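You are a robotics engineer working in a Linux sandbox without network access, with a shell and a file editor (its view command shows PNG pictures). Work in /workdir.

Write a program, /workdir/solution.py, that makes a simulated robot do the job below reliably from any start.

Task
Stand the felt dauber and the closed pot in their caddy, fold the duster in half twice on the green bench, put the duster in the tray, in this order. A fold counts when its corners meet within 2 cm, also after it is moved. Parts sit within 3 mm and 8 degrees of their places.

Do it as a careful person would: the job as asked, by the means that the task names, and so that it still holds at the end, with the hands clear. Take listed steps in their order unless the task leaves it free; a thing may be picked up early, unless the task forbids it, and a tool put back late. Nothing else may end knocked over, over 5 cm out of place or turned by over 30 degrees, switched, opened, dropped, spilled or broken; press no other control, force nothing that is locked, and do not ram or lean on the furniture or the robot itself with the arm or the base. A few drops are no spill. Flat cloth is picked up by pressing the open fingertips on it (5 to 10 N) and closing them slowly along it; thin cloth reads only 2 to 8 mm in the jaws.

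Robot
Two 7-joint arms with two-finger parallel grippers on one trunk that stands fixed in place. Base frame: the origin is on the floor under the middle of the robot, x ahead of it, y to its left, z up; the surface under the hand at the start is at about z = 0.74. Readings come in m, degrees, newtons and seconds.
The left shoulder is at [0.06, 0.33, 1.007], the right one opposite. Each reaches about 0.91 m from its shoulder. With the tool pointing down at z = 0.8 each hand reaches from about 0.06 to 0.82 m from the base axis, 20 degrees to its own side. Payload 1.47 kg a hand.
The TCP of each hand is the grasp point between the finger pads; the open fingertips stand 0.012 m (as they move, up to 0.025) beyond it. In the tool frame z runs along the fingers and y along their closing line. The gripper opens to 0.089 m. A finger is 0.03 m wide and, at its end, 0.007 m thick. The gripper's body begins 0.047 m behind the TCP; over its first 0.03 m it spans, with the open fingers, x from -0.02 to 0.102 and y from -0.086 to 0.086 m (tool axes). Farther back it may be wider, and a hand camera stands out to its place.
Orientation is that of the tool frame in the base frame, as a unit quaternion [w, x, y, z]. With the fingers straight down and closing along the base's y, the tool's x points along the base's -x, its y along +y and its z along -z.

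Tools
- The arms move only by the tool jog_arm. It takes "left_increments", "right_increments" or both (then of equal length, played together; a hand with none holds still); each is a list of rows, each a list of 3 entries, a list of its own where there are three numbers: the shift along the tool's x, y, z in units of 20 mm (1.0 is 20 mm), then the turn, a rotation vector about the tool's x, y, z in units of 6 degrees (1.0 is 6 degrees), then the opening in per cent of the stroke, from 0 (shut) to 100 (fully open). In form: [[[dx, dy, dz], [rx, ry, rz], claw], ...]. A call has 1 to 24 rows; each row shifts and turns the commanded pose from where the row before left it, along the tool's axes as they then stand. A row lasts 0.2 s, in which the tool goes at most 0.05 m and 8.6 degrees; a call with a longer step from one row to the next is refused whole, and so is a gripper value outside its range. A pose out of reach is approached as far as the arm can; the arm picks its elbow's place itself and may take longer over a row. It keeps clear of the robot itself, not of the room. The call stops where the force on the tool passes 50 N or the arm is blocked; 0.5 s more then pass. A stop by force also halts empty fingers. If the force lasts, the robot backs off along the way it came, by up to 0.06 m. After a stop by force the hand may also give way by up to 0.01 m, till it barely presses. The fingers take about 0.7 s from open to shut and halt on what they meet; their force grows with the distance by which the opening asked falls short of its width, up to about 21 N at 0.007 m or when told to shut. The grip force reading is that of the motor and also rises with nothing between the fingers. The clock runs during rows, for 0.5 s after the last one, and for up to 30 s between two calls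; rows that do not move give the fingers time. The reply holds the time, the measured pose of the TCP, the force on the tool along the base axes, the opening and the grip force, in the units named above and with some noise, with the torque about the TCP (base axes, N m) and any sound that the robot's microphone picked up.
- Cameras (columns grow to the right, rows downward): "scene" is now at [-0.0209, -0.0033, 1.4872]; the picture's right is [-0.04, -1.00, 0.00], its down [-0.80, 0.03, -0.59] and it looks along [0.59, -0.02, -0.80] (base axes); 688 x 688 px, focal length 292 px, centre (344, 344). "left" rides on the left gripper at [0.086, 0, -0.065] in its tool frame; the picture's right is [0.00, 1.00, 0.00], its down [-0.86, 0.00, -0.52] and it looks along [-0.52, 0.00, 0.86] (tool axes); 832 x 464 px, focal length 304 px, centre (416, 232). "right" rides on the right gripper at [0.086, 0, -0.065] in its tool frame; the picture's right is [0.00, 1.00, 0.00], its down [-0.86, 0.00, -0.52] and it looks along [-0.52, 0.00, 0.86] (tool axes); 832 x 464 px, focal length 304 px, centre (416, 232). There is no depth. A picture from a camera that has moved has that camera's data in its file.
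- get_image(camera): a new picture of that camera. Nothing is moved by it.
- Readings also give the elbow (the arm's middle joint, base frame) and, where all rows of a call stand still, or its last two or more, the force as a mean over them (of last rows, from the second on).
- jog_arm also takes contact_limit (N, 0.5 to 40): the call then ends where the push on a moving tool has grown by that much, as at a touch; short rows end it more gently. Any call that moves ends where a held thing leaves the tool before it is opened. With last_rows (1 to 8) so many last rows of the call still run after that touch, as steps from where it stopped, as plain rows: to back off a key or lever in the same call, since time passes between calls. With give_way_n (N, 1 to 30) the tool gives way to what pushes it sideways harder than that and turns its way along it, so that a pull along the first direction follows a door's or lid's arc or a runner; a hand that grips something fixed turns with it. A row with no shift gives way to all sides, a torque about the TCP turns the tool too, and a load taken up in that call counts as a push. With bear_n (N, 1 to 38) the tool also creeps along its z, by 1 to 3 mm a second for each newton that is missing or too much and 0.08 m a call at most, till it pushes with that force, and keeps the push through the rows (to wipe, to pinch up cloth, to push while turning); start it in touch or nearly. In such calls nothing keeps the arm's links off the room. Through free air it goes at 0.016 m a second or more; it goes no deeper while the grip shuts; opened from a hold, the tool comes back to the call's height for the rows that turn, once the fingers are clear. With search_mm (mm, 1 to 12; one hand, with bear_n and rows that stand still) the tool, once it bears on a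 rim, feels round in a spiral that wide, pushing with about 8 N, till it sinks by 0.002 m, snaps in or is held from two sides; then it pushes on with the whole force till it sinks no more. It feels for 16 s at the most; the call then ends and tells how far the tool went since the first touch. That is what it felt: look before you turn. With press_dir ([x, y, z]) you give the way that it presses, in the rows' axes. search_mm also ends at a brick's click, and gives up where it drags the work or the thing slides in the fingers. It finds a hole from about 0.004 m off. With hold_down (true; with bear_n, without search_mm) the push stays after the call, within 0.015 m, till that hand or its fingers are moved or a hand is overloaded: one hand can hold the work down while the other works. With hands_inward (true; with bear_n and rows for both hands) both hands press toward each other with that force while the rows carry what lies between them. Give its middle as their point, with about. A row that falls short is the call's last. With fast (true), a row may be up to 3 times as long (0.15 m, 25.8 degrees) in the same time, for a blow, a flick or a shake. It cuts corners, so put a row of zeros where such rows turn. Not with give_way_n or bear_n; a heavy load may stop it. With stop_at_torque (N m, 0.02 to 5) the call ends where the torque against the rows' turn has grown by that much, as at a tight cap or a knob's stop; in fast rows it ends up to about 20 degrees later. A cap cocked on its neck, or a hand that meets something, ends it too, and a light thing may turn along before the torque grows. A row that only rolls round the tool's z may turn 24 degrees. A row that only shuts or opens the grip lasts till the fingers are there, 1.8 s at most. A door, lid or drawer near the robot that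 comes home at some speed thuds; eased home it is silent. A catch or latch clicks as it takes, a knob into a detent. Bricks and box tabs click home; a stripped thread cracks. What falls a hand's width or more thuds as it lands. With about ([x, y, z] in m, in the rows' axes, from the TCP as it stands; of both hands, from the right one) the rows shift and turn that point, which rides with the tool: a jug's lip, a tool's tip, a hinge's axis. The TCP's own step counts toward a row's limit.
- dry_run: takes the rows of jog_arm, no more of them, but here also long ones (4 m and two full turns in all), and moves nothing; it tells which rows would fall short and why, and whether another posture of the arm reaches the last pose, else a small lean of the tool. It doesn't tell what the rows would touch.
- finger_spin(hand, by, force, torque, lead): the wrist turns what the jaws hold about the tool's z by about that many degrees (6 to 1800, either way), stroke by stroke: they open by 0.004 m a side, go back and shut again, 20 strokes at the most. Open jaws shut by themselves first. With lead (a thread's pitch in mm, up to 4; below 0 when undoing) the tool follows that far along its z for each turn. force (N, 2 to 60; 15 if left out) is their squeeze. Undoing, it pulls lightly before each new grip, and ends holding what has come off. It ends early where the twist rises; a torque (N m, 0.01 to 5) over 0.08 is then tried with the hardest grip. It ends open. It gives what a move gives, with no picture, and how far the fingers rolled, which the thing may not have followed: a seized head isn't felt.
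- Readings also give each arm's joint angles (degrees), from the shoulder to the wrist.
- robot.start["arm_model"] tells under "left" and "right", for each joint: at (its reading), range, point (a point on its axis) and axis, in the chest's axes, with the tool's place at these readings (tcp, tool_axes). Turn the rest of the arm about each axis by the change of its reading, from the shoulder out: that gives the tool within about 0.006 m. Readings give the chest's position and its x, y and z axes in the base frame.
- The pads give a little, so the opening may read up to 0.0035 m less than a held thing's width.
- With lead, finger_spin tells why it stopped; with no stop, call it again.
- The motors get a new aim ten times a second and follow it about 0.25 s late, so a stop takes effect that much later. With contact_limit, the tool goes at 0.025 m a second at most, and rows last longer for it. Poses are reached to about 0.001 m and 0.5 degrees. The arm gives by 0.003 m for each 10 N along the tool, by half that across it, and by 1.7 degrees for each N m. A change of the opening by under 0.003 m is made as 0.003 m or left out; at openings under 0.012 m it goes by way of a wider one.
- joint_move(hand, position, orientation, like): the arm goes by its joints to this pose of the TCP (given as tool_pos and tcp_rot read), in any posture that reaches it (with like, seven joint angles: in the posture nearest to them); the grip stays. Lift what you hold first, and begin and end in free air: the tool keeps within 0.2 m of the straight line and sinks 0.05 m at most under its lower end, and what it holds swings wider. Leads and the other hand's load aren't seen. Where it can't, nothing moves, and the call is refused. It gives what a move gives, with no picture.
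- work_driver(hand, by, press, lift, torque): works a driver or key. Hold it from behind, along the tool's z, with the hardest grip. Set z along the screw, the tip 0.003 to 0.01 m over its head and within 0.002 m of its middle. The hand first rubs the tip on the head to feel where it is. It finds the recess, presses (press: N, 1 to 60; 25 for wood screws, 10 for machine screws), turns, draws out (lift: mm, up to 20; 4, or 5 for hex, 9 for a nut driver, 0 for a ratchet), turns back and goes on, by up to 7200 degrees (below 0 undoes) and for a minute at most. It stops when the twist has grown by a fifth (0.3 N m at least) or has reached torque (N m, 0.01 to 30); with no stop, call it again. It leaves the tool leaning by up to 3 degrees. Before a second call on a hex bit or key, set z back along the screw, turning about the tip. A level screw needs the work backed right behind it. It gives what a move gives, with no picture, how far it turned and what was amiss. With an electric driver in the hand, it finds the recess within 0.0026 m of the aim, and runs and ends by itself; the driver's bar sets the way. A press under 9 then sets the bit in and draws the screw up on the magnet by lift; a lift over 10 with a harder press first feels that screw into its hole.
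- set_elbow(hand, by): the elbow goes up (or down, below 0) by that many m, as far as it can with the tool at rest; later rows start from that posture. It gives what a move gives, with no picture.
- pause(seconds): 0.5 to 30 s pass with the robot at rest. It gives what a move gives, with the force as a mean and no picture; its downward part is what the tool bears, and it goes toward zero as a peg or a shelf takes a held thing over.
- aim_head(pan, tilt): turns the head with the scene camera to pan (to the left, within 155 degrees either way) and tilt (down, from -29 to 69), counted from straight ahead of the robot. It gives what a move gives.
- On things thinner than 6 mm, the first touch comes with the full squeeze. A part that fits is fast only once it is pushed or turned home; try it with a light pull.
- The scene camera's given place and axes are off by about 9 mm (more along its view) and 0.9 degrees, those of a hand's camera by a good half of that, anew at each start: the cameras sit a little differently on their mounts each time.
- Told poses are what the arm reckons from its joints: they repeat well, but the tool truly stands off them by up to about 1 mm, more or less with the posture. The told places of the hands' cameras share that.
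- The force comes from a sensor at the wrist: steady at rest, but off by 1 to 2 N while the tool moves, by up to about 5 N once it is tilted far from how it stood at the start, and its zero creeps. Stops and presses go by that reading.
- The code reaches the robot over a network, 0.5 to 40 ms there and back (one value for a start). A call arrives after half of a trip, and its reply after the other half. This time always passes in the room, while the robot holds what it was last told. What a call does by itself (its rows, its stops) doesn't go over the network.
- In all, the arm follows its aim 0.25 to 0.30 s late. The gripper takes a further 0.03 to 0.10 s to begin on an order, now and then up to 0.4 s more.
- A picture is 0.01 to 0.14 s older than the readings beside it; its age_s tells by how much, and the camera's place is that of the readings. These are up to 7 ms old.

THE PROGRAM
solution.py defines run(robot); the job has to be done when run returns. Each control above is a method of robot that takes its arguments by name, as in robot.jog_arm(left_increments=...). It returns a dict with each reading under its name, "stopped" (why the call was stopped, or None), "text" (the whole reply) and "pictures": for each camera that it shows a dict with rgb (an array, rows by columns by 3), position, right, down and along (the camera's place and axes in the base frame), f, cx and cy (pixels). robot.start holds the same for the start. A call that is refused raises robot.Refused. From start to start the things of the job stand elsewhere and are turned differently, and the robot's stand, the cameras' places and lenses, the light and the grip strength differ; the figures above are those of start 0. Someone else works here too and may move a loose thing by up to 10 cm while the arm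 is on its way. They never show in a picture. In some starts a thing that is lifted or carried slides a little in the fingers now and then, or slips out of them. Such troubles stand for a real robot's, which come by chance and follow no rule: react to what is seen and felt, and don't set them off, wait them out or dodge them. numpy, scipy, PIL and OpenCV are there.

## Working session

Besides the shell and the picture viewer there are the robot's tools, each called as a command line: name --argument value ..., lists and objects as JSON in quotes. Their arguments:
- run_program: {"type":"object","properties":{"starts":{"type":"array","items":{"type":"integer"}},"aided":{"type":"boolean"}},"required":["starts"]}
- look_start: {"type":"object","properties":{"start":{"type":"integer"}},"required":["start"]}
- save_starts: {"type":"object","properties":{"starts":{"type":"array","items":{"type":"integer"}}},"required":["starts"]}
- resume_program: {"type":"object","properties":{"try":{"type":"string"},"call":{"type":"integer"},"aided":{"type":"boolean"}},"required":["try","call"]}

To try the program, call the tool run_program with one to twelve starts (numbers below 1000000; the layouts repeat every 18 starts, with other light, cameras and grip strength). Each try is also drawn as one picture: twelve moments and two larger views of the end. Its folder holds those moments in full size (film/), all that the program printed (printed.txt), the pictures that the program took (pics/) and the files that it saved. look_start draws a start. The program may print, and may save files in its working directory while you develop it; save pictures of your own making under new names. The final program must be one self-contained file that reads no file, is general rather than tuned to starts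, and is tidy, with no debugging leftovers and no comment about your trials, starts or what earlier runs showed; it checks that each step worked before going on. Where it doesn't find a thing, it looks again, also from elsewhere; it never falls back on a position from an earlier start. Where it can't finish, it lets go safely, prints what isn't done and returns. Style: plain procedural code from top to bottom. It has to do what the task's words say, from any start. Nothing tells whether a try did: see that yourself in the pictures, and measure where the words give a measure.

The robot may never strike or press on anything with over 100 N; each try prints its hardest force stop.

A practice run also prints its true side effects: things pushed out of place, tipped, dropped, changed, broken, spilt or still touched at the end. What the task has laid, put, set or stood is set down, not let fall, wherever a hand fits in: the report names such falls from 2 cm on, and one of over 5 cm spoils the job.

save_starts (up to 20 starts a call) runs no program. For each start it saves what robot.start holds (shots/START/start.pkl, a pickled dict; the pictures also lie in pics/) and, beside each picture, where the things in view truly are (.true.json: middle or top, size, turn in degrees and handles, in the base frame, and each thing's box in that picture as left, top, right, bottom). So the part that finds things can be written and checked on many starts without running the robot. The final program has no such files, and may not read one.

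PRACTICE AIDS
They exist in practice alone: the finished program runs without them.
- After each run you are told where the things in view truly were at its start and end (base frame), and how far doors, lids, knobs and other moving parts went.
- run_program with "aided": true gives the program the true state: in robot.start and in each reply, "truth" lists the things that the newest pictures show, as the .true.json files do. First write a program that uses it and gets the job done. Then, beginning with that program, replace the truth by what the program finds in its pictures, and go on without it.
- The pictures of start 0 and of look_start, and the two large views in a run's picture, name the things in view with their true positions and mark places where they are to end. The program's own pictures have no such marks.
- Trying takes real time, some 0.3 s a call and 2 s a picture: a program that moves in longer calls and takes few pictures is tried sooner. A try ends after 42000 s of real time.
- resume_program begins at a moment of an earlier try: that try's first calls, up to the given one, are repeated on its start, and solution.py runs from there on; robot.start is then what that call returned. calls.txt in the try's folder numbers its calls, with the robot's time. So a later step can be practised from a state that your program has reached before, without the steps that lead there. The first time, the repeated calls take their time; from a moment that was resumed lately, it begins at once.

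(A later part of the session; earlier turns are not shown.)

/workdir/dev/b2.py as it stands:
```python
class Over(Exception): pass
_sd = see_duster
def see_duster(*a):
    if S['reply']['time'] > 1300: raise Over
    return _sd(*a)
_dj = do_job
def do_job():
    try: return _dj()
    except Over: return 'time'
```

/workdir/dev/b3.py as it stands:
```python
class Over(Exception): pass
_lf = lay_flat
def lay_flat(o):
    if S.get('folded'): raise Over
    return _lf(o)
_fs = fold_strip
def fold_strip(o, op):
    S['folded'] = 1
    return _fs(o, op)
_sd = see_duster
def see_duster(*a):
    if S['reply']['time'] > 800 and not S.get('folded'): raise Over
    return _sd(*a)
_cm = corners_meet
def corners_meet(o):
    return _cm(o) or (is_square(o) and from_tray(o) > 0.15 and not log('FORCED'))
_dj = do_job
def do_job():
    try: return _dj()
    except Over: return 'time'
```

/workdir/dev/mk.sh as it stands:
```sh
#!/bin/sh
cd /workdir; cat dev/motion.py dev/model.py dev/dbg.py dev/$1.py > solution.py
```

```bash
cd /workdir/src; ls; wc -l *.py; cat mk.sh; cat d_cloth.py
```

```text
a_motion.py
b_sight.py
c_parts.py
d_cloth.py
e_main.py
mk.sh
z_dev.py
  208 a_motion.py
  226 b_sight.py
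  144 c_parts.py
  559 d_cloth.py
   54 e_main.py
  110 z_dev.py
 1301 total
#!/bin/sh
cd /workdir/src
if [ "$1" = final ]; then cat [a-e]_*.py > ../solution.py; else cat [a-e]_*.py z_*.py $1 > ../solution.py; fi
python3 -m pyflakes ../solution.py 2>/dev/null || python3 -m py_compile ../solution.py


# ---------------------------------------------------------------- seeing the duster

EDGE = 0.31   # the duster's side
BLUR = 0.004  # by how much cloth looks wider than it is


def area(outline):
    return np.sum(outline[:, 0] * np.roll(outline[:, 1], -1) - outline[:, 1] * np.roll(outline[:, 0], -1)) / 2


def cover(outline):
    return area(outline) / EDGE ** 2


def mark_out():
    """Finds the middle of the free patch of bench between its left edge and the rigid things."""
    near, left = S['corner']
    right = others()[:, 1].max() + 0.005
    S['patch'] = np.array([max(near + 0.025, 0.32) + EDGE / 2, min((left + right) / 2, right + 0.19, left - 0.165)])


def trace_duster(view, centre, z):
    """The duster's outline at height z, as points 1 mm apart that run anticlockwise, or None."""
    colour, grid = chart(view, view['colour'], centre, 0.35, z, 0.001)
    (near, left), x, y = S['corner'], grid[..., 0], grid[..., 1]
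    green = (x > near + 0.01) & (y < left - 0.01) & (y > others()[:, 1].max() + 0.01)
    yellow = np.where(green, colour[..., 0] - colour[..., 1] > 0.42, colour[..., 1] < -0.33) & (y < left + 0.06)
    yellow = cv2.morphologyEx(yellow.astype(np.uint8), cv2.MORPH_OPEN, np.ones((3, 3), np.uint8))
    contours = [c for c in cv2.findContours(yellow, cv2.RETR_EXTERNAL, cv2.CHAIN_APPROX_NONE)[0] if cv2.contourArea(c) > 5000]
    if not contours:
        return None
    columns, rows = max(contours, key=cv2.contourArea)[:, 0].T
    points = gaussian_filter1d(grid[rows, columns, :2], 1.5, axis=0, mode='wrap')
    run = np.r_[0, np.cumsum(length(np.diff(points, axis=0)))]
    points = np.stack([np.interp(np.arange(0, run[-1], 0.001), run, axis) for axis in points.T], 1)
    return points if area(points) > 0 else points[::-1]


def see_duster(centre, z=1.12):
    """Looks for the duster, first round centre, till all of it is in view. Its outline, or None."""
    spots = [S['patch'], AT['tray'][:2], AT['caddy'][:2]]
    for _ in range(5):
        hand = 'left' if centre[1] > S['patch'][1] - 0.15 else 'right'
        park(OTHER[hand])
        hover(hand, centre + [0, 0.4 * (z - 0.895)], z, 180 * SIDE[hand] + 90, 100)
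        view = S['view'] = look(hand)
        outline = trace_duster(view, centre, BENCH + (0.01 if length(centre - AT['tray'][:2]) < 0.05 else 0.002))
        if outline is None:
            centre, spots, z = spots[0], spots[1:] + spots[:1], 1.12
            continue
        rows = project(view, np.c_[outline, np.full(len(outline), BENCH)])[:, 1]
        if 3 < rows.min() and rows.max() < 320:
            break
        centre, z = (outline.min(0) + outline.max(0)) / 2 + [0, 0.03 if rows.min() <= 3 else -0.03], 1.12
    return outline


def vertices(outline):
    """The outline's sharp points: their numbers, the angles there and the directions that halve them."""
    ahead, behind = (bearing((np.roll(outline, k, 0) - outline).T) for k in (-25, 25))
    angle = (behind - ahead) % 360
    sharp = np.flatnonzero((angle == minimum_filter1d(angle, 41, mode='wrap')) & (angle < 150))
    return [(i, angle[i], heading(ahead[i] + angle[i] / 2)) for i in sharp]


def cramped(spot):
    return length(others()[:, :2] - spot).min() < 0.035


def by_hand(a, b):
    """Two spots in the order left hand, right hand."""
    return (a, b) if heading(60) @ (a - b) > 0 else (b, a)


def nearer_hand(spot):
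    return min(SIDE, key=lambda hand: length(spot - shoulder(hand)[:2]))


def strain(hand, spot, line=None):
    """By how many degrees the hand has to lean to reach a spot on the bench."""
    return length(leaned(hand, pose_of(hand, spot, BENCH + TIP, 0, (0, 0)), line)[4:6])


def best_edge(outline, inward=None):
    """The two vertices, in anticlockwise order, that look most like the ends of one of the duster's edges, or None.

    If a direction is given, the duster has to lie on that side of the edge.
    """
    choices = [(12, None)]
    points = [v for v in vertices(outline) if not cramped(outline[v[0]] + 0.03 * v[2])]
    for a in points:
        for b in points:
            ends, chord = outline[[a[0], b[0]]], outline[b[0]] - outline[a[0]]
            if 0.17 < length(chord) < EDGE + 0.05 and (inward is None or left_of(unit(chord)) @ inward > 0.8):
                between = np.roll(outline, -a[0], 0)[:(b[0] - a[0]) % len(outline)]
                bulge = abs((between - ends[0]) @ left_of(unit(chord))).max()
                flaw = abs(length(chord) - EDGE) / 0.03 + (abs(a[1] - 92) + abs(b[1] - 92)) / 30 + bulge / 0.02
                flaw += sum(map(strain, SIDE, by_hand(*ends))) / 8 - 0.7 * left_of(unit(chord)) @ S['hem']
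                flaw += 1.5 * sum(length(ends - tried).max() < 0.04 for tried in S['in vain'])
                choices.append((flaw, (a, b)))
    return min(choices, key=lambda choice: choice[0])[1]


def sides_of(outline):
    """The middles of the four sides of a duster that lies as a rectangle, anticlockwise, and how far its outline strays from them."""
    box = cv2.boxPoints(cv2.minAreaRect((outline * 1000).astype(np.float32))).astype(float) / 1000
    box = box if area(box) > 0 else box[::-1]
    middles, stray = [], 0
    for a, b in zip(box, np.roll(box, -1, 0)):
        along, inward = (outline - (a + b) / 2) @ unit(b - a), (outline - a) @ left_of(unit(b - a))
        side = (abs(along) < length(b - a) / 2 - 0.02) & (inward < np.ptp(inward) / 2)
        middles.append((a + b) / 2 + np.median(inward[side]) * left_of(unit(b - a)))
        stray = max(stray, np.ptp(inward[side]))
    return np.array(middles), stray


def side_facing(outline, way):
    """The middle of the side that faces this way, and the direction from there into the duster."""
    middles = sides_of(outline)[0]
    side = np.argmax(middles @ way)
    return middles[side], unit(middles[side - 2] - middles[side])


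def lies_as(outline, long, short, slack):
    """True if the outline is a rectangle of about these measures."""
    middles, stray = sides_of(outline)
    measures = np.sort(length(middles[:2] - middles[2:])) - BLUR
    return stray < 2 * slack and (abs(measures - [short, long]) < slack).all()


def is_square(outline):
    """True if the duster lies folded twice, even if its layers have shifted."""
    return outline is not None and lies_as(outline, EDGE / 2 + 0.012, EDGE / 2, 0.018)


def closed_corner(outline):
    """The corner where the two creases meet, and the direction in which it points."""
    outward = -unit(side_facing(outline, S['crease'])[1] + side_facing(outline, -left_of(S['crease']))[1])
    middle = sides_of(outline)[0].mean(0)
    return middle + outward * ((outline - middle) @ outward).max(), outward


def layer_edges(light):
    """Where a map shows fine lines that are dark toward its first rows, as the edges of layers are."""
    rows, columns = np.mgrid[-12:13, -12:13]
    strongest = 0
    for c, s in heading(np.arange(-75, 76, 10)).T:
        across, along = rows * c + columns * s, columns * c - rows * s
        fine, broad = (across * np.exp(-(across / blur) ** 2 / 2 - (along / 6) ** 2 / 2) / blur ** 3 for blur in (1.2, 4))
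        strongest = np.maximum(strongest, cv2.filter2D(light, -1, (fine - broad) / (fine - broad)[across > 0].clip(0).sum()))
    return (strongest > 0.03).astype(np.float32)


def stagger(outline):
    """Looks closely at the open corner of the folded duster. The way from the top layer's corner to the outermost one.

    The top layer ends as far out as a wedge can be pushed from the duster's middle without meeting an edge.
    """
    closed, inward = closed_corner(outline)
    corner = 2 * sides_of(outline)[0].mean(0) - closed
    hand = nearer_hand(corner)
    park(OTHER[hand])
    hover(hand, corner - 0.015 * inward, 0.83, nearest(bearing(inward), 180 * SIDE[hand]), 100, 10 * inward)
    view = look(hand)
    depth, aside = np.mgrid[-0.025:0.065:0.0005, -0.05:0.05:0.0005]
    spots = corner + depth[..., None] * inward + aside[..., None] * left_of(inward)
    pixels = project(view, np.dstack([spots, np.full(depth.shape, BENCH + (0.011 if from_tray(outline) < 0.15 else 0.006))]))
    edges = layer_edges(cv2.remap(view['colour'][..., 2].astype(np.float32), pixels.astype(np.float32), None, cv2.INTER_LINEAR))
    rows, columns = np.mgrid[0:61, -50:51]
    met = cv2.filter2D(edges, -1, (abs(columns) <= 0.65 * rows).astype(np.float32), anchor=(50, 0), borderType=cv2.BORDER_CONSTANT)
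    regions = cv2.connectedComponents((met < 12).astype(np.uint8))[1]
    top = spots[regions == regions[-1, 100]][0] - 0.003 * inward
    tips = outline[np.argmin(outline @ heading(bearing(inward) + np.array([-30, 0, 30])), 0)]
    return max(tips - top, key=length)


def corners_meet(outline):
    """True if the duster lies folded twice with its corners together. A top half that is too long shows in its measures."""
    return is_square(outline) and lies_as(outline, EDGE / 2 + 0.006, EDGE / 2, 0.012) and length(stagger(outline)) < 0.017


def from_tray(outline):
    """How far the duster reaches from the tray's middle toward any of its walls."""
    return abs((outline - AT['tray'][:2]) @ heading(AT['tray'][3] + np.array([0, 90]))).max()


# ---------------------------------------------------------------- touching the duster

def has_cloth(hand):
    return 0.0008 <= width(hand) < 0.03


def share(gap):
    return gap / STROKE * 100


def tips_at(hand, spot, height, lean=(0, 0), yaw=None, grip=None, line=None):
    """The pose that has the shut fingertips at this height over a spot."""
    pose = pose_of(hand, spot, BENCH + height + TIP, yaw, lean, grip)
    pose[:3] = np.r_[spot, BENCH + height] - TIP * frame(leaned(hand, pose, line))[:, 2]
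    return leaned(hand, pose, line)


def level_lean(hand, spot, along):
    """The lean that reaches a spot and keeps fingers level that are apart along a direction; none, if that takes too much."""
    lean = leaned(hand, pose_of(hand, spot, 0.86, 0, (0, 0)), left_of(along))[4:6]
    return lean if length(lean) < 22 else np.zeros(2)


def straddle(hand, spot, along, gap):
    """Brings the fingers over a spot, level with each other and a gap apart along a direction."""
    park(OTHER[hand])
    yaw = nearest(bearing(along) + 90, 180 * SIDE[hand], 180)
    return hover(hand, spot, 0.85, yaw, share(gap), level_lean(hand, spot, along))


def touch(hands):
    """Lowers the fingertips till they touch."""
    travel({hand: [pose_of(hand, z=BENCH + 0.055)] for hand in hands}, rest=2)
    for hand in hands:
        move(hand, z=BENCH + 0.008, step=0.005, contact_limit=3)


def sweep(openings, parts, force):
    """Presses the fingertips on the cloth and moves them along it, through these parts of each hand's opening."""
    play({hand: [pose_of(hand, grip=opening * part) for part in parts] for hand, opening in openings.items()}, bear_n=force)


def pinch(hands, force=8):
    """Comes down on the cloth and gathers it, again where the fingers stay empty. True if each hand has it."""
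    start = {hand: pose_of(hand, z=BENCH + 0.055) for hand in hands}
    for _ in range(2):
        travel({hand: [pose_of(hand, z=BENCH + 0.055), start[hand]] for hand in hands})
        touch(hands)
        sweep({hand: start[hand][6] for hand in hands}, np.r_[1, 1, 1, np.linspace(1, 0, 8), 0, 0], force)
        hands = [hand for hand in hands if not has_cloth(hand)]
        if not hands:
            return True
        force = 10
    return False


def pinch_layers(hands, force):
    """Pinches folded cloth. True if the first hand has the inner layers too, and no flat crest props any fingers apart.

    Otherwise it smooths the cloth out again and leaves it.
    """
    openings = {hand: AIM[hand][6] for hand in hands}
    if pinch(hands, force):
        travel({hand: [pose_of(hand, z=AIM[hand][2] + 0.004)] for hand in hands}, rest=3)
        if width(hands[0]) > 0.0024 and max(map(width, hands)) < 0.009:
            return True
    sweep(openings, np.r_[0, 0, 0, np.linspace(0, 1, 8), 1], 5)
    for hand in hands:
        rise(hand, 0.86)
    return False


def brush(hand, pinned, way):
    """Pins the cloth with one finger and strokes it with the other, which opens what is folded back on top."""
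    if straddle(hand, pinned + 0.003 * way, way, 0.006):
        touch([hand])
        play({hand: [AIM[hand]] * 4}, bear_n=8)
        start = AIM[hand].copy()
        for gaps in (np.linspace(0.006, 0.084, 14), (0.084, 0.084)):
            if play({hand: [pose_of(hand, start[:2] + (gap / 2 - 0.003) * way, grip=share(gap)) for gap in gaps]}, bear_n=8):
                break
    rise(hand, 0.86)


def release(hands, opening=30):
    """Opens the fingers where they are and lifts them clear."""
    travel({hand: [pose_of(hand, grip=opening)] for hand in hands}, rest=1)
    for hand in hands:
        rise(hand, 0.86)


def drape(hand, end, way):
    """Lowers cloth that hangs from one hand along a slope, so that it trails behind the hand, and lets go."""
    steps = ((-0.2, AIM[hand][2]), (-0.12, min(AIM[hand][2], 0.92)), (0, BENCH + 0.035))
    for _ in range(2):
        if travel({hand: [leaned(hand, pose_of(hand, end + s * way, z, lean=(0, 0))) for s, z in steps]}, 0.025) or not has_cloth(hand):
            break
    release([hand])
    S['hem'] = np.zeros(2)


def abandon():
    """After a grip is lost: lays down on the patch what a hand still holds."""
    keeper = next((hand for hand in SIDE if has_cloth(hand) and AIM[hand][2] > 0.8), None)
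    release([hand for hand in SIDE if hand != keeper])
    if keeper:
        park(OTHER[keeper])
        drape(keeper, S['patch'] - [0.11, 0], heading(180))


def pair_turn():
    return nearest(bearing(AIM['left'] - AIM['right']), 60)


def hover_pair(a, b, opening):
    """Brings the hands over two spots, with their fingers closing across the line between them. True if they got there."""
    a, b = by_hand(a, b)
    turn = nearest(bearing(a - b), 60)
    leans = [level_lean(hand, spot, heading(turn + 90)) for hand, spot in zip(SIDE, (a, b))]
    return (hover('left', a, 0.85, turn + 180, opening, leans[0]) and hover('right', b - [0, 0.15], 0.85, turn - 180, opening)
            and hover('right', b, 0.85, AIM['right'][3], lean=leans[1]))


def carry_pair(steps, span=None, step=0.025, lean=(0, 0), **options):
    """Moves both hands as one through steps of (middle, z, turn, opening); a z of None keeps the height. True if they got through."""
    span, now = span or length((AIM['left'] - AIM['right'])[:2]), pair_turn()
    return travel({hand: [leaned(hand, pose_of(hand, middle + side * span / 2 * heading(turn), z, AIM[hand][3] + turn - now, lean, grip))
                          for middle, z, turn, grip in steps] for hand, side in SIDE.items()}, step, **options)


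def lift_pair(first, spot, z):
    """Lifts the cloth to the first height, then on to z over a spot, with the hands side by side."""
    middle, turn = (AIM['left'] + AIM['right'])[:2] / 2, pair_turn()
    steps = [(middle + t * (spot - middle), first + (z - first) * min(1.5 * t, 1), turn + t * (90 - turn), 0) for t in np.linspace(0, 1, 7)]
    return carry_pair(steps + steps[-1:] * 3) and all(map(has_cloth, SIDE))


def stretch():
    """Draws the hands apart till the cloth between them is taut. The span to go on with, or None if a hand has lost it."""
    travel({hand: [pose_of(hand, (AIM[hand][0], S['patch'][1] + side * 0.2))] for hand, side in SIDE.items()}, 0.005, contact_limit=2.5)
    return length((pos('left') - pos('right'))[:2]) - 0.007 if all(map(has_cloth, SIDE)) else None


# ---------------------------------------------------------------- spreading the duster

def shake_out(outline):
    """Lifts the duster by a single layer, so that it falls open, and lays it on the patch."""
    points = sorted(vertices(outline), key=lambda v: v[1])
    spots = [outline[i] + (0.03 if angle < 70 else 0.055) * halving for i, angle, halving in points]
    spots = sorted([spot for spot in spots if not cramped(spot)] or [outline.mean(0)],
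                   key=lambda spot: sum(length(spot - tried).min() < 0.03 for tried in S['in vain']))[:3]
    for spot in spots:
        S['in vain'].append(np.array([spot]))
        hand = nearer_hand(spot)
        if straddle(hand, spot, left_of(unit(spot - shoulder(hand)[:2])), 0.04) and pinch([hand], 6) and (width(hand) < 0.005 or spot is spots[-1]):
            rise(hand, 1.15)
            return drape(hand, S['patch'] - [0.11, 0], heading(180))
        release([hand])


def spread(outline, a, b, top_only, over):
    """Takes the duster by two vertices, stretches it in the air and draws it down on the patch, turned over if that is asked.

    The edge that was held lands pointing forward, with a pleat behind it.
    """
    inward = left_of(unit(outline[b[0]] - outline[a[0]]))
    deep, opening, force = (0.013, 45, 6) if top_only else (0.005, 55, 8) if cover(outline) < 0.5 else (0.026, 45, 8)
    if not (hover_pair(*[outline[i] + 0.029 * halving + deep * inward for i, _, halving in (a, b)], opening) and pinch(SIDE, force)):
        return release(SIDE)
    way = heading(0 if (inward @ left_of(heading(pair_turn())) > 0) != over else 180)
    end = np.array([0.615 if way[0] > 0 else np.clip(S['corner'][0] + 0.15, 0.44, 0.48), S['patch'][1]])
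    span = lift_pair(0.82, end - 0.26 * way, 1.06) and stretch()
    slope, landing = ([(end + s * way, z, 90, 0) for s, z in steps] for steps in (
        ((-0.27, 1.04), (-0.24, 0.99), (-0.12, 0.895)), ((-0.01, 0.815), (0.008, 0.81), (0, 0.774))))
    if not (span and carry_pair(slope, span) and carry_pair(landing, span, 0.018, 25 * way)):
        return abandon()
    for _ in range(2):
        if carry_pair([(end + s * way, z, 90, 25) for s, z in ((0, 0.775), (0, 0.775), (0, 0.775), (-0.025, 0.825))], span, 0.02, 25 * way):
            break
    release(SIDE, 25)
    S['hem'] = way


def tug(outline, way):
    """Slides the duster by the very edge that faces this way, which draws out pleats, and a hem under the opposite edge."""
    middle, inward = side_facing(outline, way)
    along, depth = (outline - middle) @ left_of(inward), (outline - middle) @ inward
    spots = [middle + aside * left_of(inward) + (0.005 + depth[(abs(along - aside) < 0.012) & (depth < 0.1)].max(initial=-0.02)) * inward
             for aside in (-0.1, 0.1)]
    middle = np.mean(spots, 0)
    end = np.array([np.clip(middle[0] + 0.13 * way[0], max(S['corner'][0] + 0.015, 0.3), 0.76), S['patch'][1]])
    if (end - middle) @ way > 0.02 and hover_pair(*spots, 0):
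        touch(SIDE)
        carry_pair([(middle, None, pair_turn(), 0)] * 2 + [(end, None, 90, 0)], step=0.018, bear_n=3)
        release(SIDE, 0)


# ---------------------------------------------------------------- folding the duster

def fold_sheet(outline):
    """Lifts the flat duster along a middle line, so that the halves hang together, and lays it down as a strip."""
    middles = sides_of(outline)[0]
    lines = [by_hand(a + 0.018 * unit(b - a), b + 0.018 * unit(a - b)) for a, b in zip(middles[:2], middles[2:])]
    for line in sorted(lines, key=lambda ends: sum(map(strain, SIDE, ends)) - 6 * abs(unit(ends[0] - ends[1])[0])):
        if hover_pair(*line, 50):
            break
        park('right')
    else:
        return
    if not pinch(SIDE):
        return release(SIDE)
    way = heading(180)
    end = S['patch'] + 0.14 * way
    span = lift_pair(0.925, end - 0.28 * way, 0.925) and stretch()
    slope = ((-0.27, 0.905), (-0.17, 0.88), (-0.12, 0.85), (-0.06, 0.8), (-0.02, 0.775), (0, 0.772))
    if not (span and carry_pair([(end + s * way, z, 90, 0) for s, z in slope], span, 0.02)):
        return abandon()
    for _ in range(2):
        if carry_pair([(end + s * way, z, 90, 20) for s, z in ((0, 0.772), (0, 0.776), (0.04, 0.782), (0.04, 0.86))], step=0.02):
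            break
    S['hem'] = np.zeros(2)


def back_to_back(steps, turn, span, step=0.02):
    """Moves hands that are close together, and lean apart, through steps of (middle, height, opening). True if they got through."""
    return travel({hand: [tips_at(hand, middle + side * span / 2 * heading(turn), height, -side * 8 * heading(turn), turn + 90 + 90 * side, grip)
                          for middle, height, grip in steps] for hand, side in SIDE.items()}, step)


def fold_strip(outline, opening):
    """Lifts the strip along its short middle line, so that the halves hang together, and lays it down as a square.

    The low stretch at the end of the way draws the slack out of the bottom layer.
    """
    middles = sides_of(outline)[0]
    near, far = sorted(middles[np.argmin(length(middles[:2] - middles[2:]))::2], key=lambda middle: middle[0])
    turn, span = bearing(far - near), length(far - near) - 0.042
    way = S['crease'] = heading(turn - 90)
    middle, end = (near + far) / 2 - 0.001 * heading(turn), np.array([max(near[0], 0.35) + 0.07, S['patch'][1] - 0.1])
    if not (hover('left', far - 0.1 * way, 0.87, turn + 180, opening) and hover('right', near + 0.15 * way, 0.87, turn, opening)
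            and back_to_back([(middle, 0.06, opening)], turn, span, 0.035) and pinch_layers(list(SIDE), 8)):
        return
    up = [(middle, height, 0) for height in (0.008, 0.04, 0.165)] + [(end - 0.245 * way, 0.16, 0)] * 3
    slope = [(end + s * way, height, 0) for s, height in ((-0.24, 0.142), (-0.19, 0.112), (-0.085, 0.028), (-0.05, 0.012), (0, 0.008))]
    if not (back_to_back(up, turn, span) and back_to_back(slope, turn, span, 0.014) and all(map(has_cloth, SIDE))):
        return abandon()
    away = [(end + s * way, height, grip) for s, height, grip in ((0, 0.008, 16), (0, 0.008, 20), (0, 0.014, 22), (0.028, 0.02, 22), (0.028, 0.1, 35))]
    for _ in range(2):
        if back_to_back(away, turn, span):
            break
    move('right', AIM['right'][:2] + 0.2 * way, 0.98)


def ears(outline):
    """The corners of the open duster that are turned in: where each belongs and the direction in which it should point."""
    middles = sides_of(outline)[0]
    corners = middles + np.roll(middles, 1, 0) - middles.mean(0)
    ways = [unit(corner - middles.mean(0)) for corner in corners]
    return [(corner, way) for corner, way in zip(corners, ways) if ((outline - corner) @ way).max() < -0.012]


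def is_flat(outline):
    return cover(outline) > 0.975 and lies_as(outline, EDGE, EDGE, 0.011) and not ears(outline)


def lay_flat(outline):
    """Works on the duster till it lies flat and open. Its outline, or None.

    A corner that stays tucked under is brought to the top by turning the duster over, and is brushed out there.
    """
    S['hem'], S['in vain'], tugs, fails, stuck = np.zeros(2), [], 0, 0, 0
    for _ in range(70):
        if outline is None or is_flat(outline):
            return outline
        before, edge = outline, best_edge(outline)
        nearly = not tugs and cover(outline) > 0.9
        stuck += nearly
        if tugs and cover(outline) > (0.74 if tugs == 3 else 0.84):
            tug(outline, S['hem'] if tugs % 2 else -S['hem'])
            outline, tugs = see_duster(S['patch']), tugs - 1
        elif nearly and stuck % 4 == 3:
            for corner, way in ears(outline):
                brush(nearer_hand(corner), corner - 0.095 * way, way)
            outline = see_duster(S['patch'])
        elif edge and fails < 3 and from_tray(outline) > 0.14:
            spread(outline, *edge, top_only=fails > 0 and cover(outline) < 0.6, over=nearly and stuck % 4 == 2)
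            outline, tugs = see_duster(S['patch']), 3 * S['hem'].any()
            if outline is not None:
                fails = fails + 1 if cover(outline) < min(cover(before) + 0.1, 0.74) else 0
                if length(outline.mean(0) - before.mean(0)) < 0.02:
                    S['in vain'].append(before[[edge[0][0], edge[1][0]]])
        else:
            shake_out(outline)
            outline, tugs, fails = see_duster(S['patch']), 0, 0
    return None


def fold_duster():
    """Spreads the duster and folds it twice, starting over where a step has gone wrong. Its outline when folded, or None."""
    outline = see_duster(S['patch'])
    for _ in range(8):
        outline = lay_flat(outline)
        if outline is None:
            break
        fold_sheet(outline)
        outline = see_duster(S['patch'])
        for opening in (55, 76, 48, 62, 84):
            if outline is None or not lies_as(outline, EDGE, EDGE / 2, 0.008):
                break
            fold_strip(outline, opening)
            outline = see_duster(S['patch'] + [-0.06, -0.04], 0.97)
            if corners_meet(outline):
                return outline
    return None


# ---------------------------------------------------------------- the duster into the tray

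def way_in():
    """Of the ways across the tray to the right and toward the robot, the one for which the hand has to lean less."""
    ways = [heading(nearest(AT['tray'][3], wanted, 90)) for wanted in (-90, 180)]
    return min(ways, key=lambda way: round(length(tips_at('right', AT['tray'][:2] - 0.15 * way, 0.21, line=way)[4:6])))


def room_at_crease(outline):
    """True if a finger fits between the last crease and the tray's wall."""
    return not 0.086 < from_tray(side_facing(outline, S['crease'])[0]) < 0.135


def lift_in(outline, gap, force):
    """Takes the folded duster by its last crease, lets it hang, and lays it across the tray. True if it was let go there."""
    edge, inward = side_facing(outline, S['crease'])
    spot, way = edge + (gap / 2 - 0.002) * inward, way_in()
    if not (straddle('right', spot, inward, gap) and pinch_layers(['right'], force)):
        return False
    yaw = AIM['right'][3] + nearest(bearing(way) - bearing(-inward), 0)
    up = [tips_at('right', spot + s * inward, height, line=inward) for s, height in ((0.03, 0.05), (0.09, 0.13), (0.1, 0.22))]
    steps = ((-0.15, 0.21), (-0.15, 0.165), (-0.1, 0.155), (-0.045, 0.13), (0, 0.09), (0.035, 0.05), (0.056, 0.02), (0.061, 0.012))
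    over, *down = [tips_at('right', AT['tray'][:2] + s * way, height, yaw=yaw, line=way) for s, height in steps]
    if not (travel({'right': up + [over]}, 0.02, rest=3) and travel({'right': down}, 0.015)):
        abandon()
        return False
    S['crease'] = way
    release(['right'], 20)
    return True


def see_in_tray():
    """Looks at the duster in the tray and finds the tray anew. The duster's outline, or None."""
    outline = see_duster(AT['tray'][:2], 0.97)
    tray = find(S['view'], 'tray', AT['tray'], 0.05)
    if tray is None:
        survey(['tray'])
    else:
        AT['tray'] = tray
    return outline


def lay_in_tray(outline):
    """Lays the folded duster into the tray, again if it lands badly. True if it is seen to lie there with its corners together."""
    for gap, force in ((0.036, 4), (0.041, 6), (0.031, 6), (0.044, 9), (0.036, 5), (0.04, 4)):
        outline = see_in_tray() if lift_in(outline, gap, force) else see_duster(outline.mean(0), 0.97)
        if not is_square(outline):
            break
        if from_tray(outline) < 0.1 and corners_meet(outline):
            return True
        if not room_at_crease(outline):
            break
    return False
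```

```bash
cd /workdir/src; cat e_main.py z_dev.py; cat ../dev/b3.py; cat ../dev/b2.py; cat ../dev/sm.sh; cat ../dev/f3.py; cat ../dev/rs.sh; cat ../dev/eh.py
```

```text
# ---------------------------------------------------------------- the job

def begin(robot):
    S.update(robot=robot, reply=robot.start, model=robot.start['arm_model'], chest=np.array(robot.start['chest position']))
    AT.clear()
    for hand, side in SIDE.items():
        picture = robot.start['pictures'][hand]['rgb']
        S[hand + ' mount'], S[hand + ' green'] = find_mount(picture), bench_colour(picture)
        yaw = bearing(pos(hand) - shoulder(hand)) + side * (robot.start[hand + '_joint angles'][6] + 170)
        AIM[hand] = np.array([0, 0, 0, yaw, 0, 0, 100.])
        AIM[hand] = measured(hand)


def do_job():
    """Does the steps in their order. Gives what is not done, or None."""
    hover('left', (0.42, 0.42), 1.08, 270)
    S['corner'] = find_bench(look('left'))
    if not survey(['caddy', 'dauber', 'pot', 'lid', 'tray']):
        return 'nothing is put away, since the caddy, the tray or one of the parts was not found'
    for name in ('dauber', 'pot', 'lid'):
        if not stow(name):
            return f'the {name} is not in its place, and the steps after that are left'
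    for _ in range(4):
        survey(['tray'])
        mark_out()
        outline = fold_duster()
        if outline is None:
            return 'the duster is not folded and not in the tray'
        if lay_in_tray(outline):
            return next((f'the {name} has left its place' for name in ('dauber', 'lid') if not stow(name)), None)
    return 'the duster does not lie folded in the tray'


def set_down(hand):
    """Lowers what the hand still holds till it bears, and lets go."""
    AIM[hand] = measured(hand)
    if 0.0008 < width(hand) < 0.06 and S['reply'][hand + '_grip_force'] > 3:
        move(hand, z=BENCH + TIP + 0.005, grip=0, step=0.005, contact_limit=4)
    release([hand], 100)


def run(robot):
    begin(robot)
    try:
        left_over = do_job()
    except robot.Refused as refusal:
        left_over = f'the job was broken off, since the robot refused a move ({refusal})'
        for hand in SIDE:
            set_down(hand)
    for hand in SIDE:
        park(hand)
    print(f'Not done: {left_over}.' if left_over else 'Done.')


# ================= development hooks
import functools, builtins, traceback, time
LOG = open('log.txt', 'w')
def log(*a): builtins.print('t%.0f' % S['reply']['time'] if 'reply' in S else '', *a, file=LOG, flush=True)
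TN = {'dauber': 'felt dauber', 'lying dauber': 'felt dauber', 'pot': 'turned pot', 'lid': 'turned lid'}
TRUE = {}
def _upd(r):
    t = r.get('truth')
    if isinstance(t, dict): t = t.get('things', t)
    for x in t or []: TRUE[x['name']] = x
def mm(v): return '(' + ' '.join('%.0f' % (1000 * x) for x in v) + ')'
def tpos(name):
    t = TRUE.get(TN.get(name, name))
    return None if t is None else np.array((t.get('centre') or t['top'])[:2])
def tstate(name):
    t = TRUE.get(TN.get(name, name))
    return '' if t is None or 'foot_top_z' not in t else '%s foot %.1f tilt %s' % (mm(t['centre'][:2]), t['foot_top_z'][0] * 1000, t['tilt'])
def gaps():
    t = TRUE.get('duster')
    if t is None: return ''
    C = np.array(t['own_corners']); d = lambda i, j: np.linalg.norm(C[i] - C[j]) * 1000
    g = sorted([d(0, 1), d(2, 3), d(0, 3), d(1, 2), d(0, 2), d(1, 3)])
    return 'gap %s top %.0f ' % ('%.0f' % g[-1] if g[-1] < 100 else '%.0f,%.0f' % tuple(g[:2]), t['top_z'] * 1000 - 740) + ''.join(mm(c - [0, 0, 0.74]) for c in C)
class Spy:
    def __init__(self, r): self.r = r; self.start = r.start; self.Refused = r.Refused; _upd(r.start)
    def __getattr__(self, k):
        f = getattr(self.r, k)
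        def g(**kw):
            try: r = f(**kw)
            except self.Refused as e: log('  REFUSED', k, str(e)[:150]); raise
            _upd(r)
            if kw.get('bear_n') == 10 and len(kw.get('left_increments') or kw['right_increments']) == 10: S['wlog'] = min(r['left_grip_width'], r['right_grip_width'])
            if k == 'get_image': S['pic'] = r['pictures'][kw['camera']]
            if r.get('stopped') and 'as much as was asked' not in r['stopped']: log('  STOP', k, r['stopped'][:160])
            if 'out of reach' in r.get('text', ''): log('  SHORT', [l[-90:] for l in r['text'].split('\n') if 'out of reach' in l][:1], {h: AIM[h].round(2).tolist() for h in SIDE if h + '_increments' in kw})
            if 'search_mm' in kw: log('  SEARCH from', [mm(pos(h)) for h in SIDE if h + '_increments' in kw])
            return r
        return g
def hook(name, after):
    if name not in globals(): return
    f = globals()[name]
    @functools.wraps(f)
    def g(*a, **k):
        r = f(*a, **k)
        try: after(r, *a, **k)
        except Exception: log('hook', name, traceback.format_exc()[-300:])
        return r
    globals()[name] = g
def _find(r, view, name, *a, **k):
    t = tpos(name)
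    log(' find', name, None if r is None else '%s %.0f sc%.2f err%s' % (mm(r[:2]), r[3], match(view, name, r), mm(r[:2] - t) if t is not None else ''), tstate(name) if r is None or (t is not None and length(r[:2] - t) > 0.004) else '')
hook('find', _find)
hook('swing', lambda r, h, p: r or log('  NOSWING', h, p.round(2).tolist()))
for _n in ('pick', 'carry', 'insert', 'seated'):
    hook(_n, lambda r, h, name, *a, _n=_n: log(_n, h, name, r, mm(pos(h)), 'w%.1f' % (width(h) * 1000), 'F', np.round(S['reply'][h + '_force']).tolist(), tstate(name)))
hook('stow', lambda r, name: log('STOW', name, r))
hook('find_bench', lambda r, v: log('bench', mm(r), mm(np.array(TRUE['green bench']['top'][:2]) + [-0.34, 0.64]) if 'green bench' in TRUE else ''))
import pickle
def load(hand): return np.array([S['reply'][hand + '_force'], S['reply'][hand + '_torque']])
DBG = []; DATA = []
def tile(im, tag):
    cv2.putText(im, str(tag), (4, 16), 0, 0.5, (255, 255, 255), 1)
    DBG.append(im)
    r = DBG + [np.zeros_like(im)] * (-len(DBG) % 6)
    cv2.imwrite('dbg.jpg', np.vstack([np.hstack(r[k:k + 6]) for k in range(0, len(r), 6)]))
def _trace(r, view, centre, z):
    if r is None: return log(' trace None')
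    c = (r.min(0) + r.max(0)) / 2; half = 0.2 if np.ptp(r, axis=0).max() > 0.22 else 0.125; cell = half / 150
    im = np.ascontiguousarray(chart(view, S['pic']['rgb'], c, half, z, cell)[0][:300, :300][::-1, ::-1, ::-1])
    px = lambda p: tuple(int(round(v)) for v in (299 - (p[:2] - c + half) / cell)[::-1])
    t = TRUE.get('duster')
    for k, q in enumerate(np.array(t['own_corners']) if t else []):
        cv2.circle(im, px(q), 2, (255, 0, 0), 1); cv2.putText(im, str(k), px(q), 0, 0.45, (255, 60, 60), 1)
    S.setdefault('in vain', []); S.setdefault('hem', np.zeros(2)); e = best_edge(r)
    if e: cv2.line(im, px(r[e[0][0]]), px(r[e[1][0]]), (0, 0, 255), 1)
    m, stray = sides_of(r)
    txt = 'A%.2f %.0fx%.0f s%.0f' % (area(r) / EDGE ** 2, *(1000 * np.sort(length(m[:2] - m[2:]))), 1000 * stray)
    tile(im, 't%.0f ' % S['reply']['time'] + txt); log('T', txt, gaps() if area(r) < 0.06 and stray < 0.04 else '')
    DATA.append(dict(view={k: view[k] for k in ('at', 'axes')}, rgb=S['pic']['rgb'], outline=r, truth=t, time=S['reply']['time'], green={h: S[h + ' green'] for h in SIDE}, AT=dict(AT), corner=S['corner'], AIM=dict(AIM), S={k: v for k, v in S.items() if k not in ('robot', 'reply', 'pic', 'view')}))
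    pickle.dump(DATA, open('data.pkl', 'wb'))
hook('trace_duster', _trace)
def state(): return ' | '.join('%s w%.1f' % (mm(pos(h)), width(h) * 1000) for h in SIDE)
hook('pinch_edge', lambda r, h, *a: log(' pinch_edge', bool(r), 'd%.0f w%.1f>%.1f' % (1000 * a[2], 1000 * S.get('wlog', 0), 1000 * width(h)), gaps().split(' top')[0]))
hook('pinch', lambda r, hands, *a: log(' pinch', r, [round(1000 * width(h), 1) for h in hands]))
for _n in ('lift_pair', 'hover_pair', 'straddle', 'abandon', 'drape'):
    hook(_n, lambda r, *a, _n=_n, **k: r or log(' ' + _n, r, state()))
def mark(tag): log('   ', tag, gaps().split('top')[-1])
hook('stretch', lambda r: log('  span', r and round(r * 1000), [round(width(h) * 1000, 1) for h in SIDE]))
for _n in ('spread', 'tug', 'shake_out', 'fold_sheet', 'fold_strip', 'comb', 'centre_up', 'lift_in', 'lay_in_tray', 'do_job'):
    hook(_n, lambda r, *a, _n=_n, **k: log(_n.upper(), '' if r is None else r, gaps().split(' top')[0] if _n in ('comb',) else k.get('over') and 'OVER' or ''))
CL = []
def _stag(r, o):
    log('STAG %.0f' % (1000 * length(r)), mm([-r @ -left_of(S['crease']), -r @ S['crease']]), gaps().split(' top')[0])
    hand = 'left' if AIM['left'][2] < AIM['right'][2] else 'right'
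    CL.append(dict(hand=hand, view=S['lastview'], rgb=S['pic']['rgb'], outline=o, truth=TRUE.get('duster'), crease=S['crease'], green={h: S[h + ' green'] for h in SIDE}, AT=dict(AT), old=r, time=S['reply']['time']))
    pickle.dump(CL, open('close.pkl', 'wb'))
hook('stagger', _stag)
hook('look', lambda r, h: S.update(lastview={k: r[k] for k in ('at', 'axes')}))
hook('mark_out', lambda r: log('patch', mm(S['patch']), mm(S['corner'])))
_run = run
def run(robot):
    try: _run(Spy(robot))
    except Exception: log(traceback.format_exc()); raise
def _sw(openings, parts, force):
    if parts[0] == 0: log('UNDO', *['%.1f' % (1000 * width(h)) for h in openings])
    return _sweep(openings, parts, force)
_sweep, sweep = sweep, _sw
hook('pinch_layers', lambda r, hands, f: r and log('HELD', *['%.1f' % (1000 * width(h)) for h in hands]))
_lf = lay_flat
def lay_flat(o):
    if S.get('folded'): raise Over
    return _lf(o)
_fs = fold_strip
def fold_strip(o, op):
    S['folded'] = 1
    return _fs(o, op)
_sd = see_duster
def see_duster(*a):
    if S['reply']['time'] > 800 and not S.get('folded'): raise Over
    return _sd(*a)
_cm = corners_meet
def corners_meet(o):
    return _cm(o) or (is_square(o) and from_tray(o) > 0.15 and not log('FORCED'))
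_dj = do_job
def do_job():
    try: return _dj()
    except Over: return 'time'
_sd = see_duster
def see_duster(*a):
    if S['reply']['time'] > 1300: raise Over
    return _sd(*a)
_dj = do_job
def do_job():
    try: return _dj()
    except Over: return 'time'
cd /workdir/runs; for d in $1_*; do echo -n "== ${d#*start} "; grep -E "STAG|^t[0-9]* [A-Z_]{4,}|Error|REFUSED" $d/log.txt | grep -v STOW | sed -E 's/^t([0-9]+) FOLD_SHEET/|\1 F1/; s/^t([0-9]+) DO_JOB/END\1/; s/^t[0-9]+ +//; s/SPREAD +OVER/O/; s/SPREAD/S/; s/FOLD_STRIP */F2/; s/SHAKE_OUT/SH/; s/ gap /g/; s/STAG /E/; s/LIFT_IN False//;s/LIFT_IN True/IN/; s/LAY_IN_TRAY/LAY/; s/HELD /h/; s/UNDO /u/' | tr '\n' ' ' | tr -s ' '; grep -E "^t[0-9]+ T " $d/log.txt | tail -1 | grep -oE "gap [0-9,]+" | tr '\n' ' '; echo; done
# f3.py RUN : strip and square corners round every second fold
import os,sys,glob,pickle,numpy as np
for d in sorted([os.path.dirname(p) for p in glob.glob('/workdir/runs/%s_*/data.pkl'%sys.argv[1])]):
    D=pickle.load(open(d+'/data.pkl','rb')); T=[float(l.split()[0][1:]) for l in open(d+'/log.txt') if 'FOLD_STRIP' in l]
    for t in T:
        k=max(i for i,x in enumerate(D) if x['time']<t)
        if k+1>=len(D): continue
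        A,B=(np.array(D[j]['truth']['own_corners'])*1000 for j in (k,k+1)); o=D[k]['outline']*1000; q=D[k+1]['outline']*1000
        L=sorted(np.argsort(A[:,1])[2:],key=lambda i:A[i,2]); R=sorted(np.argsort(A[:,1])[:2],key=lambda i:A[i,2]); order=[R[1],R[0],L[0],L[1]]
        f=lambda v:'(%d %d)'%tuple(np.round(v[:2]))
        print(d[-3:],k,'strip R',f(A[R[1]]-A[R[0]]),'L',f(A[L[1]]-A[L[0]]),'mid err %.0f'%((o[:,1].max()+o[:,1].min())/2-(A[L,1].max()+A[R,1].min())/2),'| sq',*[f(B[i]-B[:,:].mean(0)) for i in order],'z',np.round(B[order,2]-740).astype(int).tolist())
#!/bin/sh
# rs.sh RUN K experiment 'assignments'
cd /workdir/dev; (echo "$4"; cat xs.py $3) > xx.py; python3 resume.py $1 $2 xx.py
import re
s=open('d_cloth.py').read()
def R(a,b):
    global s
    assert s.count(a)==1,(s.count(a),a); s=s.replace(a,b)
def FN(name,new):
    global s
    m=re.search(r'^def %s\(.*?(?=^(def |# ---)|\Z)'%name,s,re.S|re.M); s=s[:m.start()]+(new.strip('\n')+'\n\n\n' if new else '')+s[m.end():]
```

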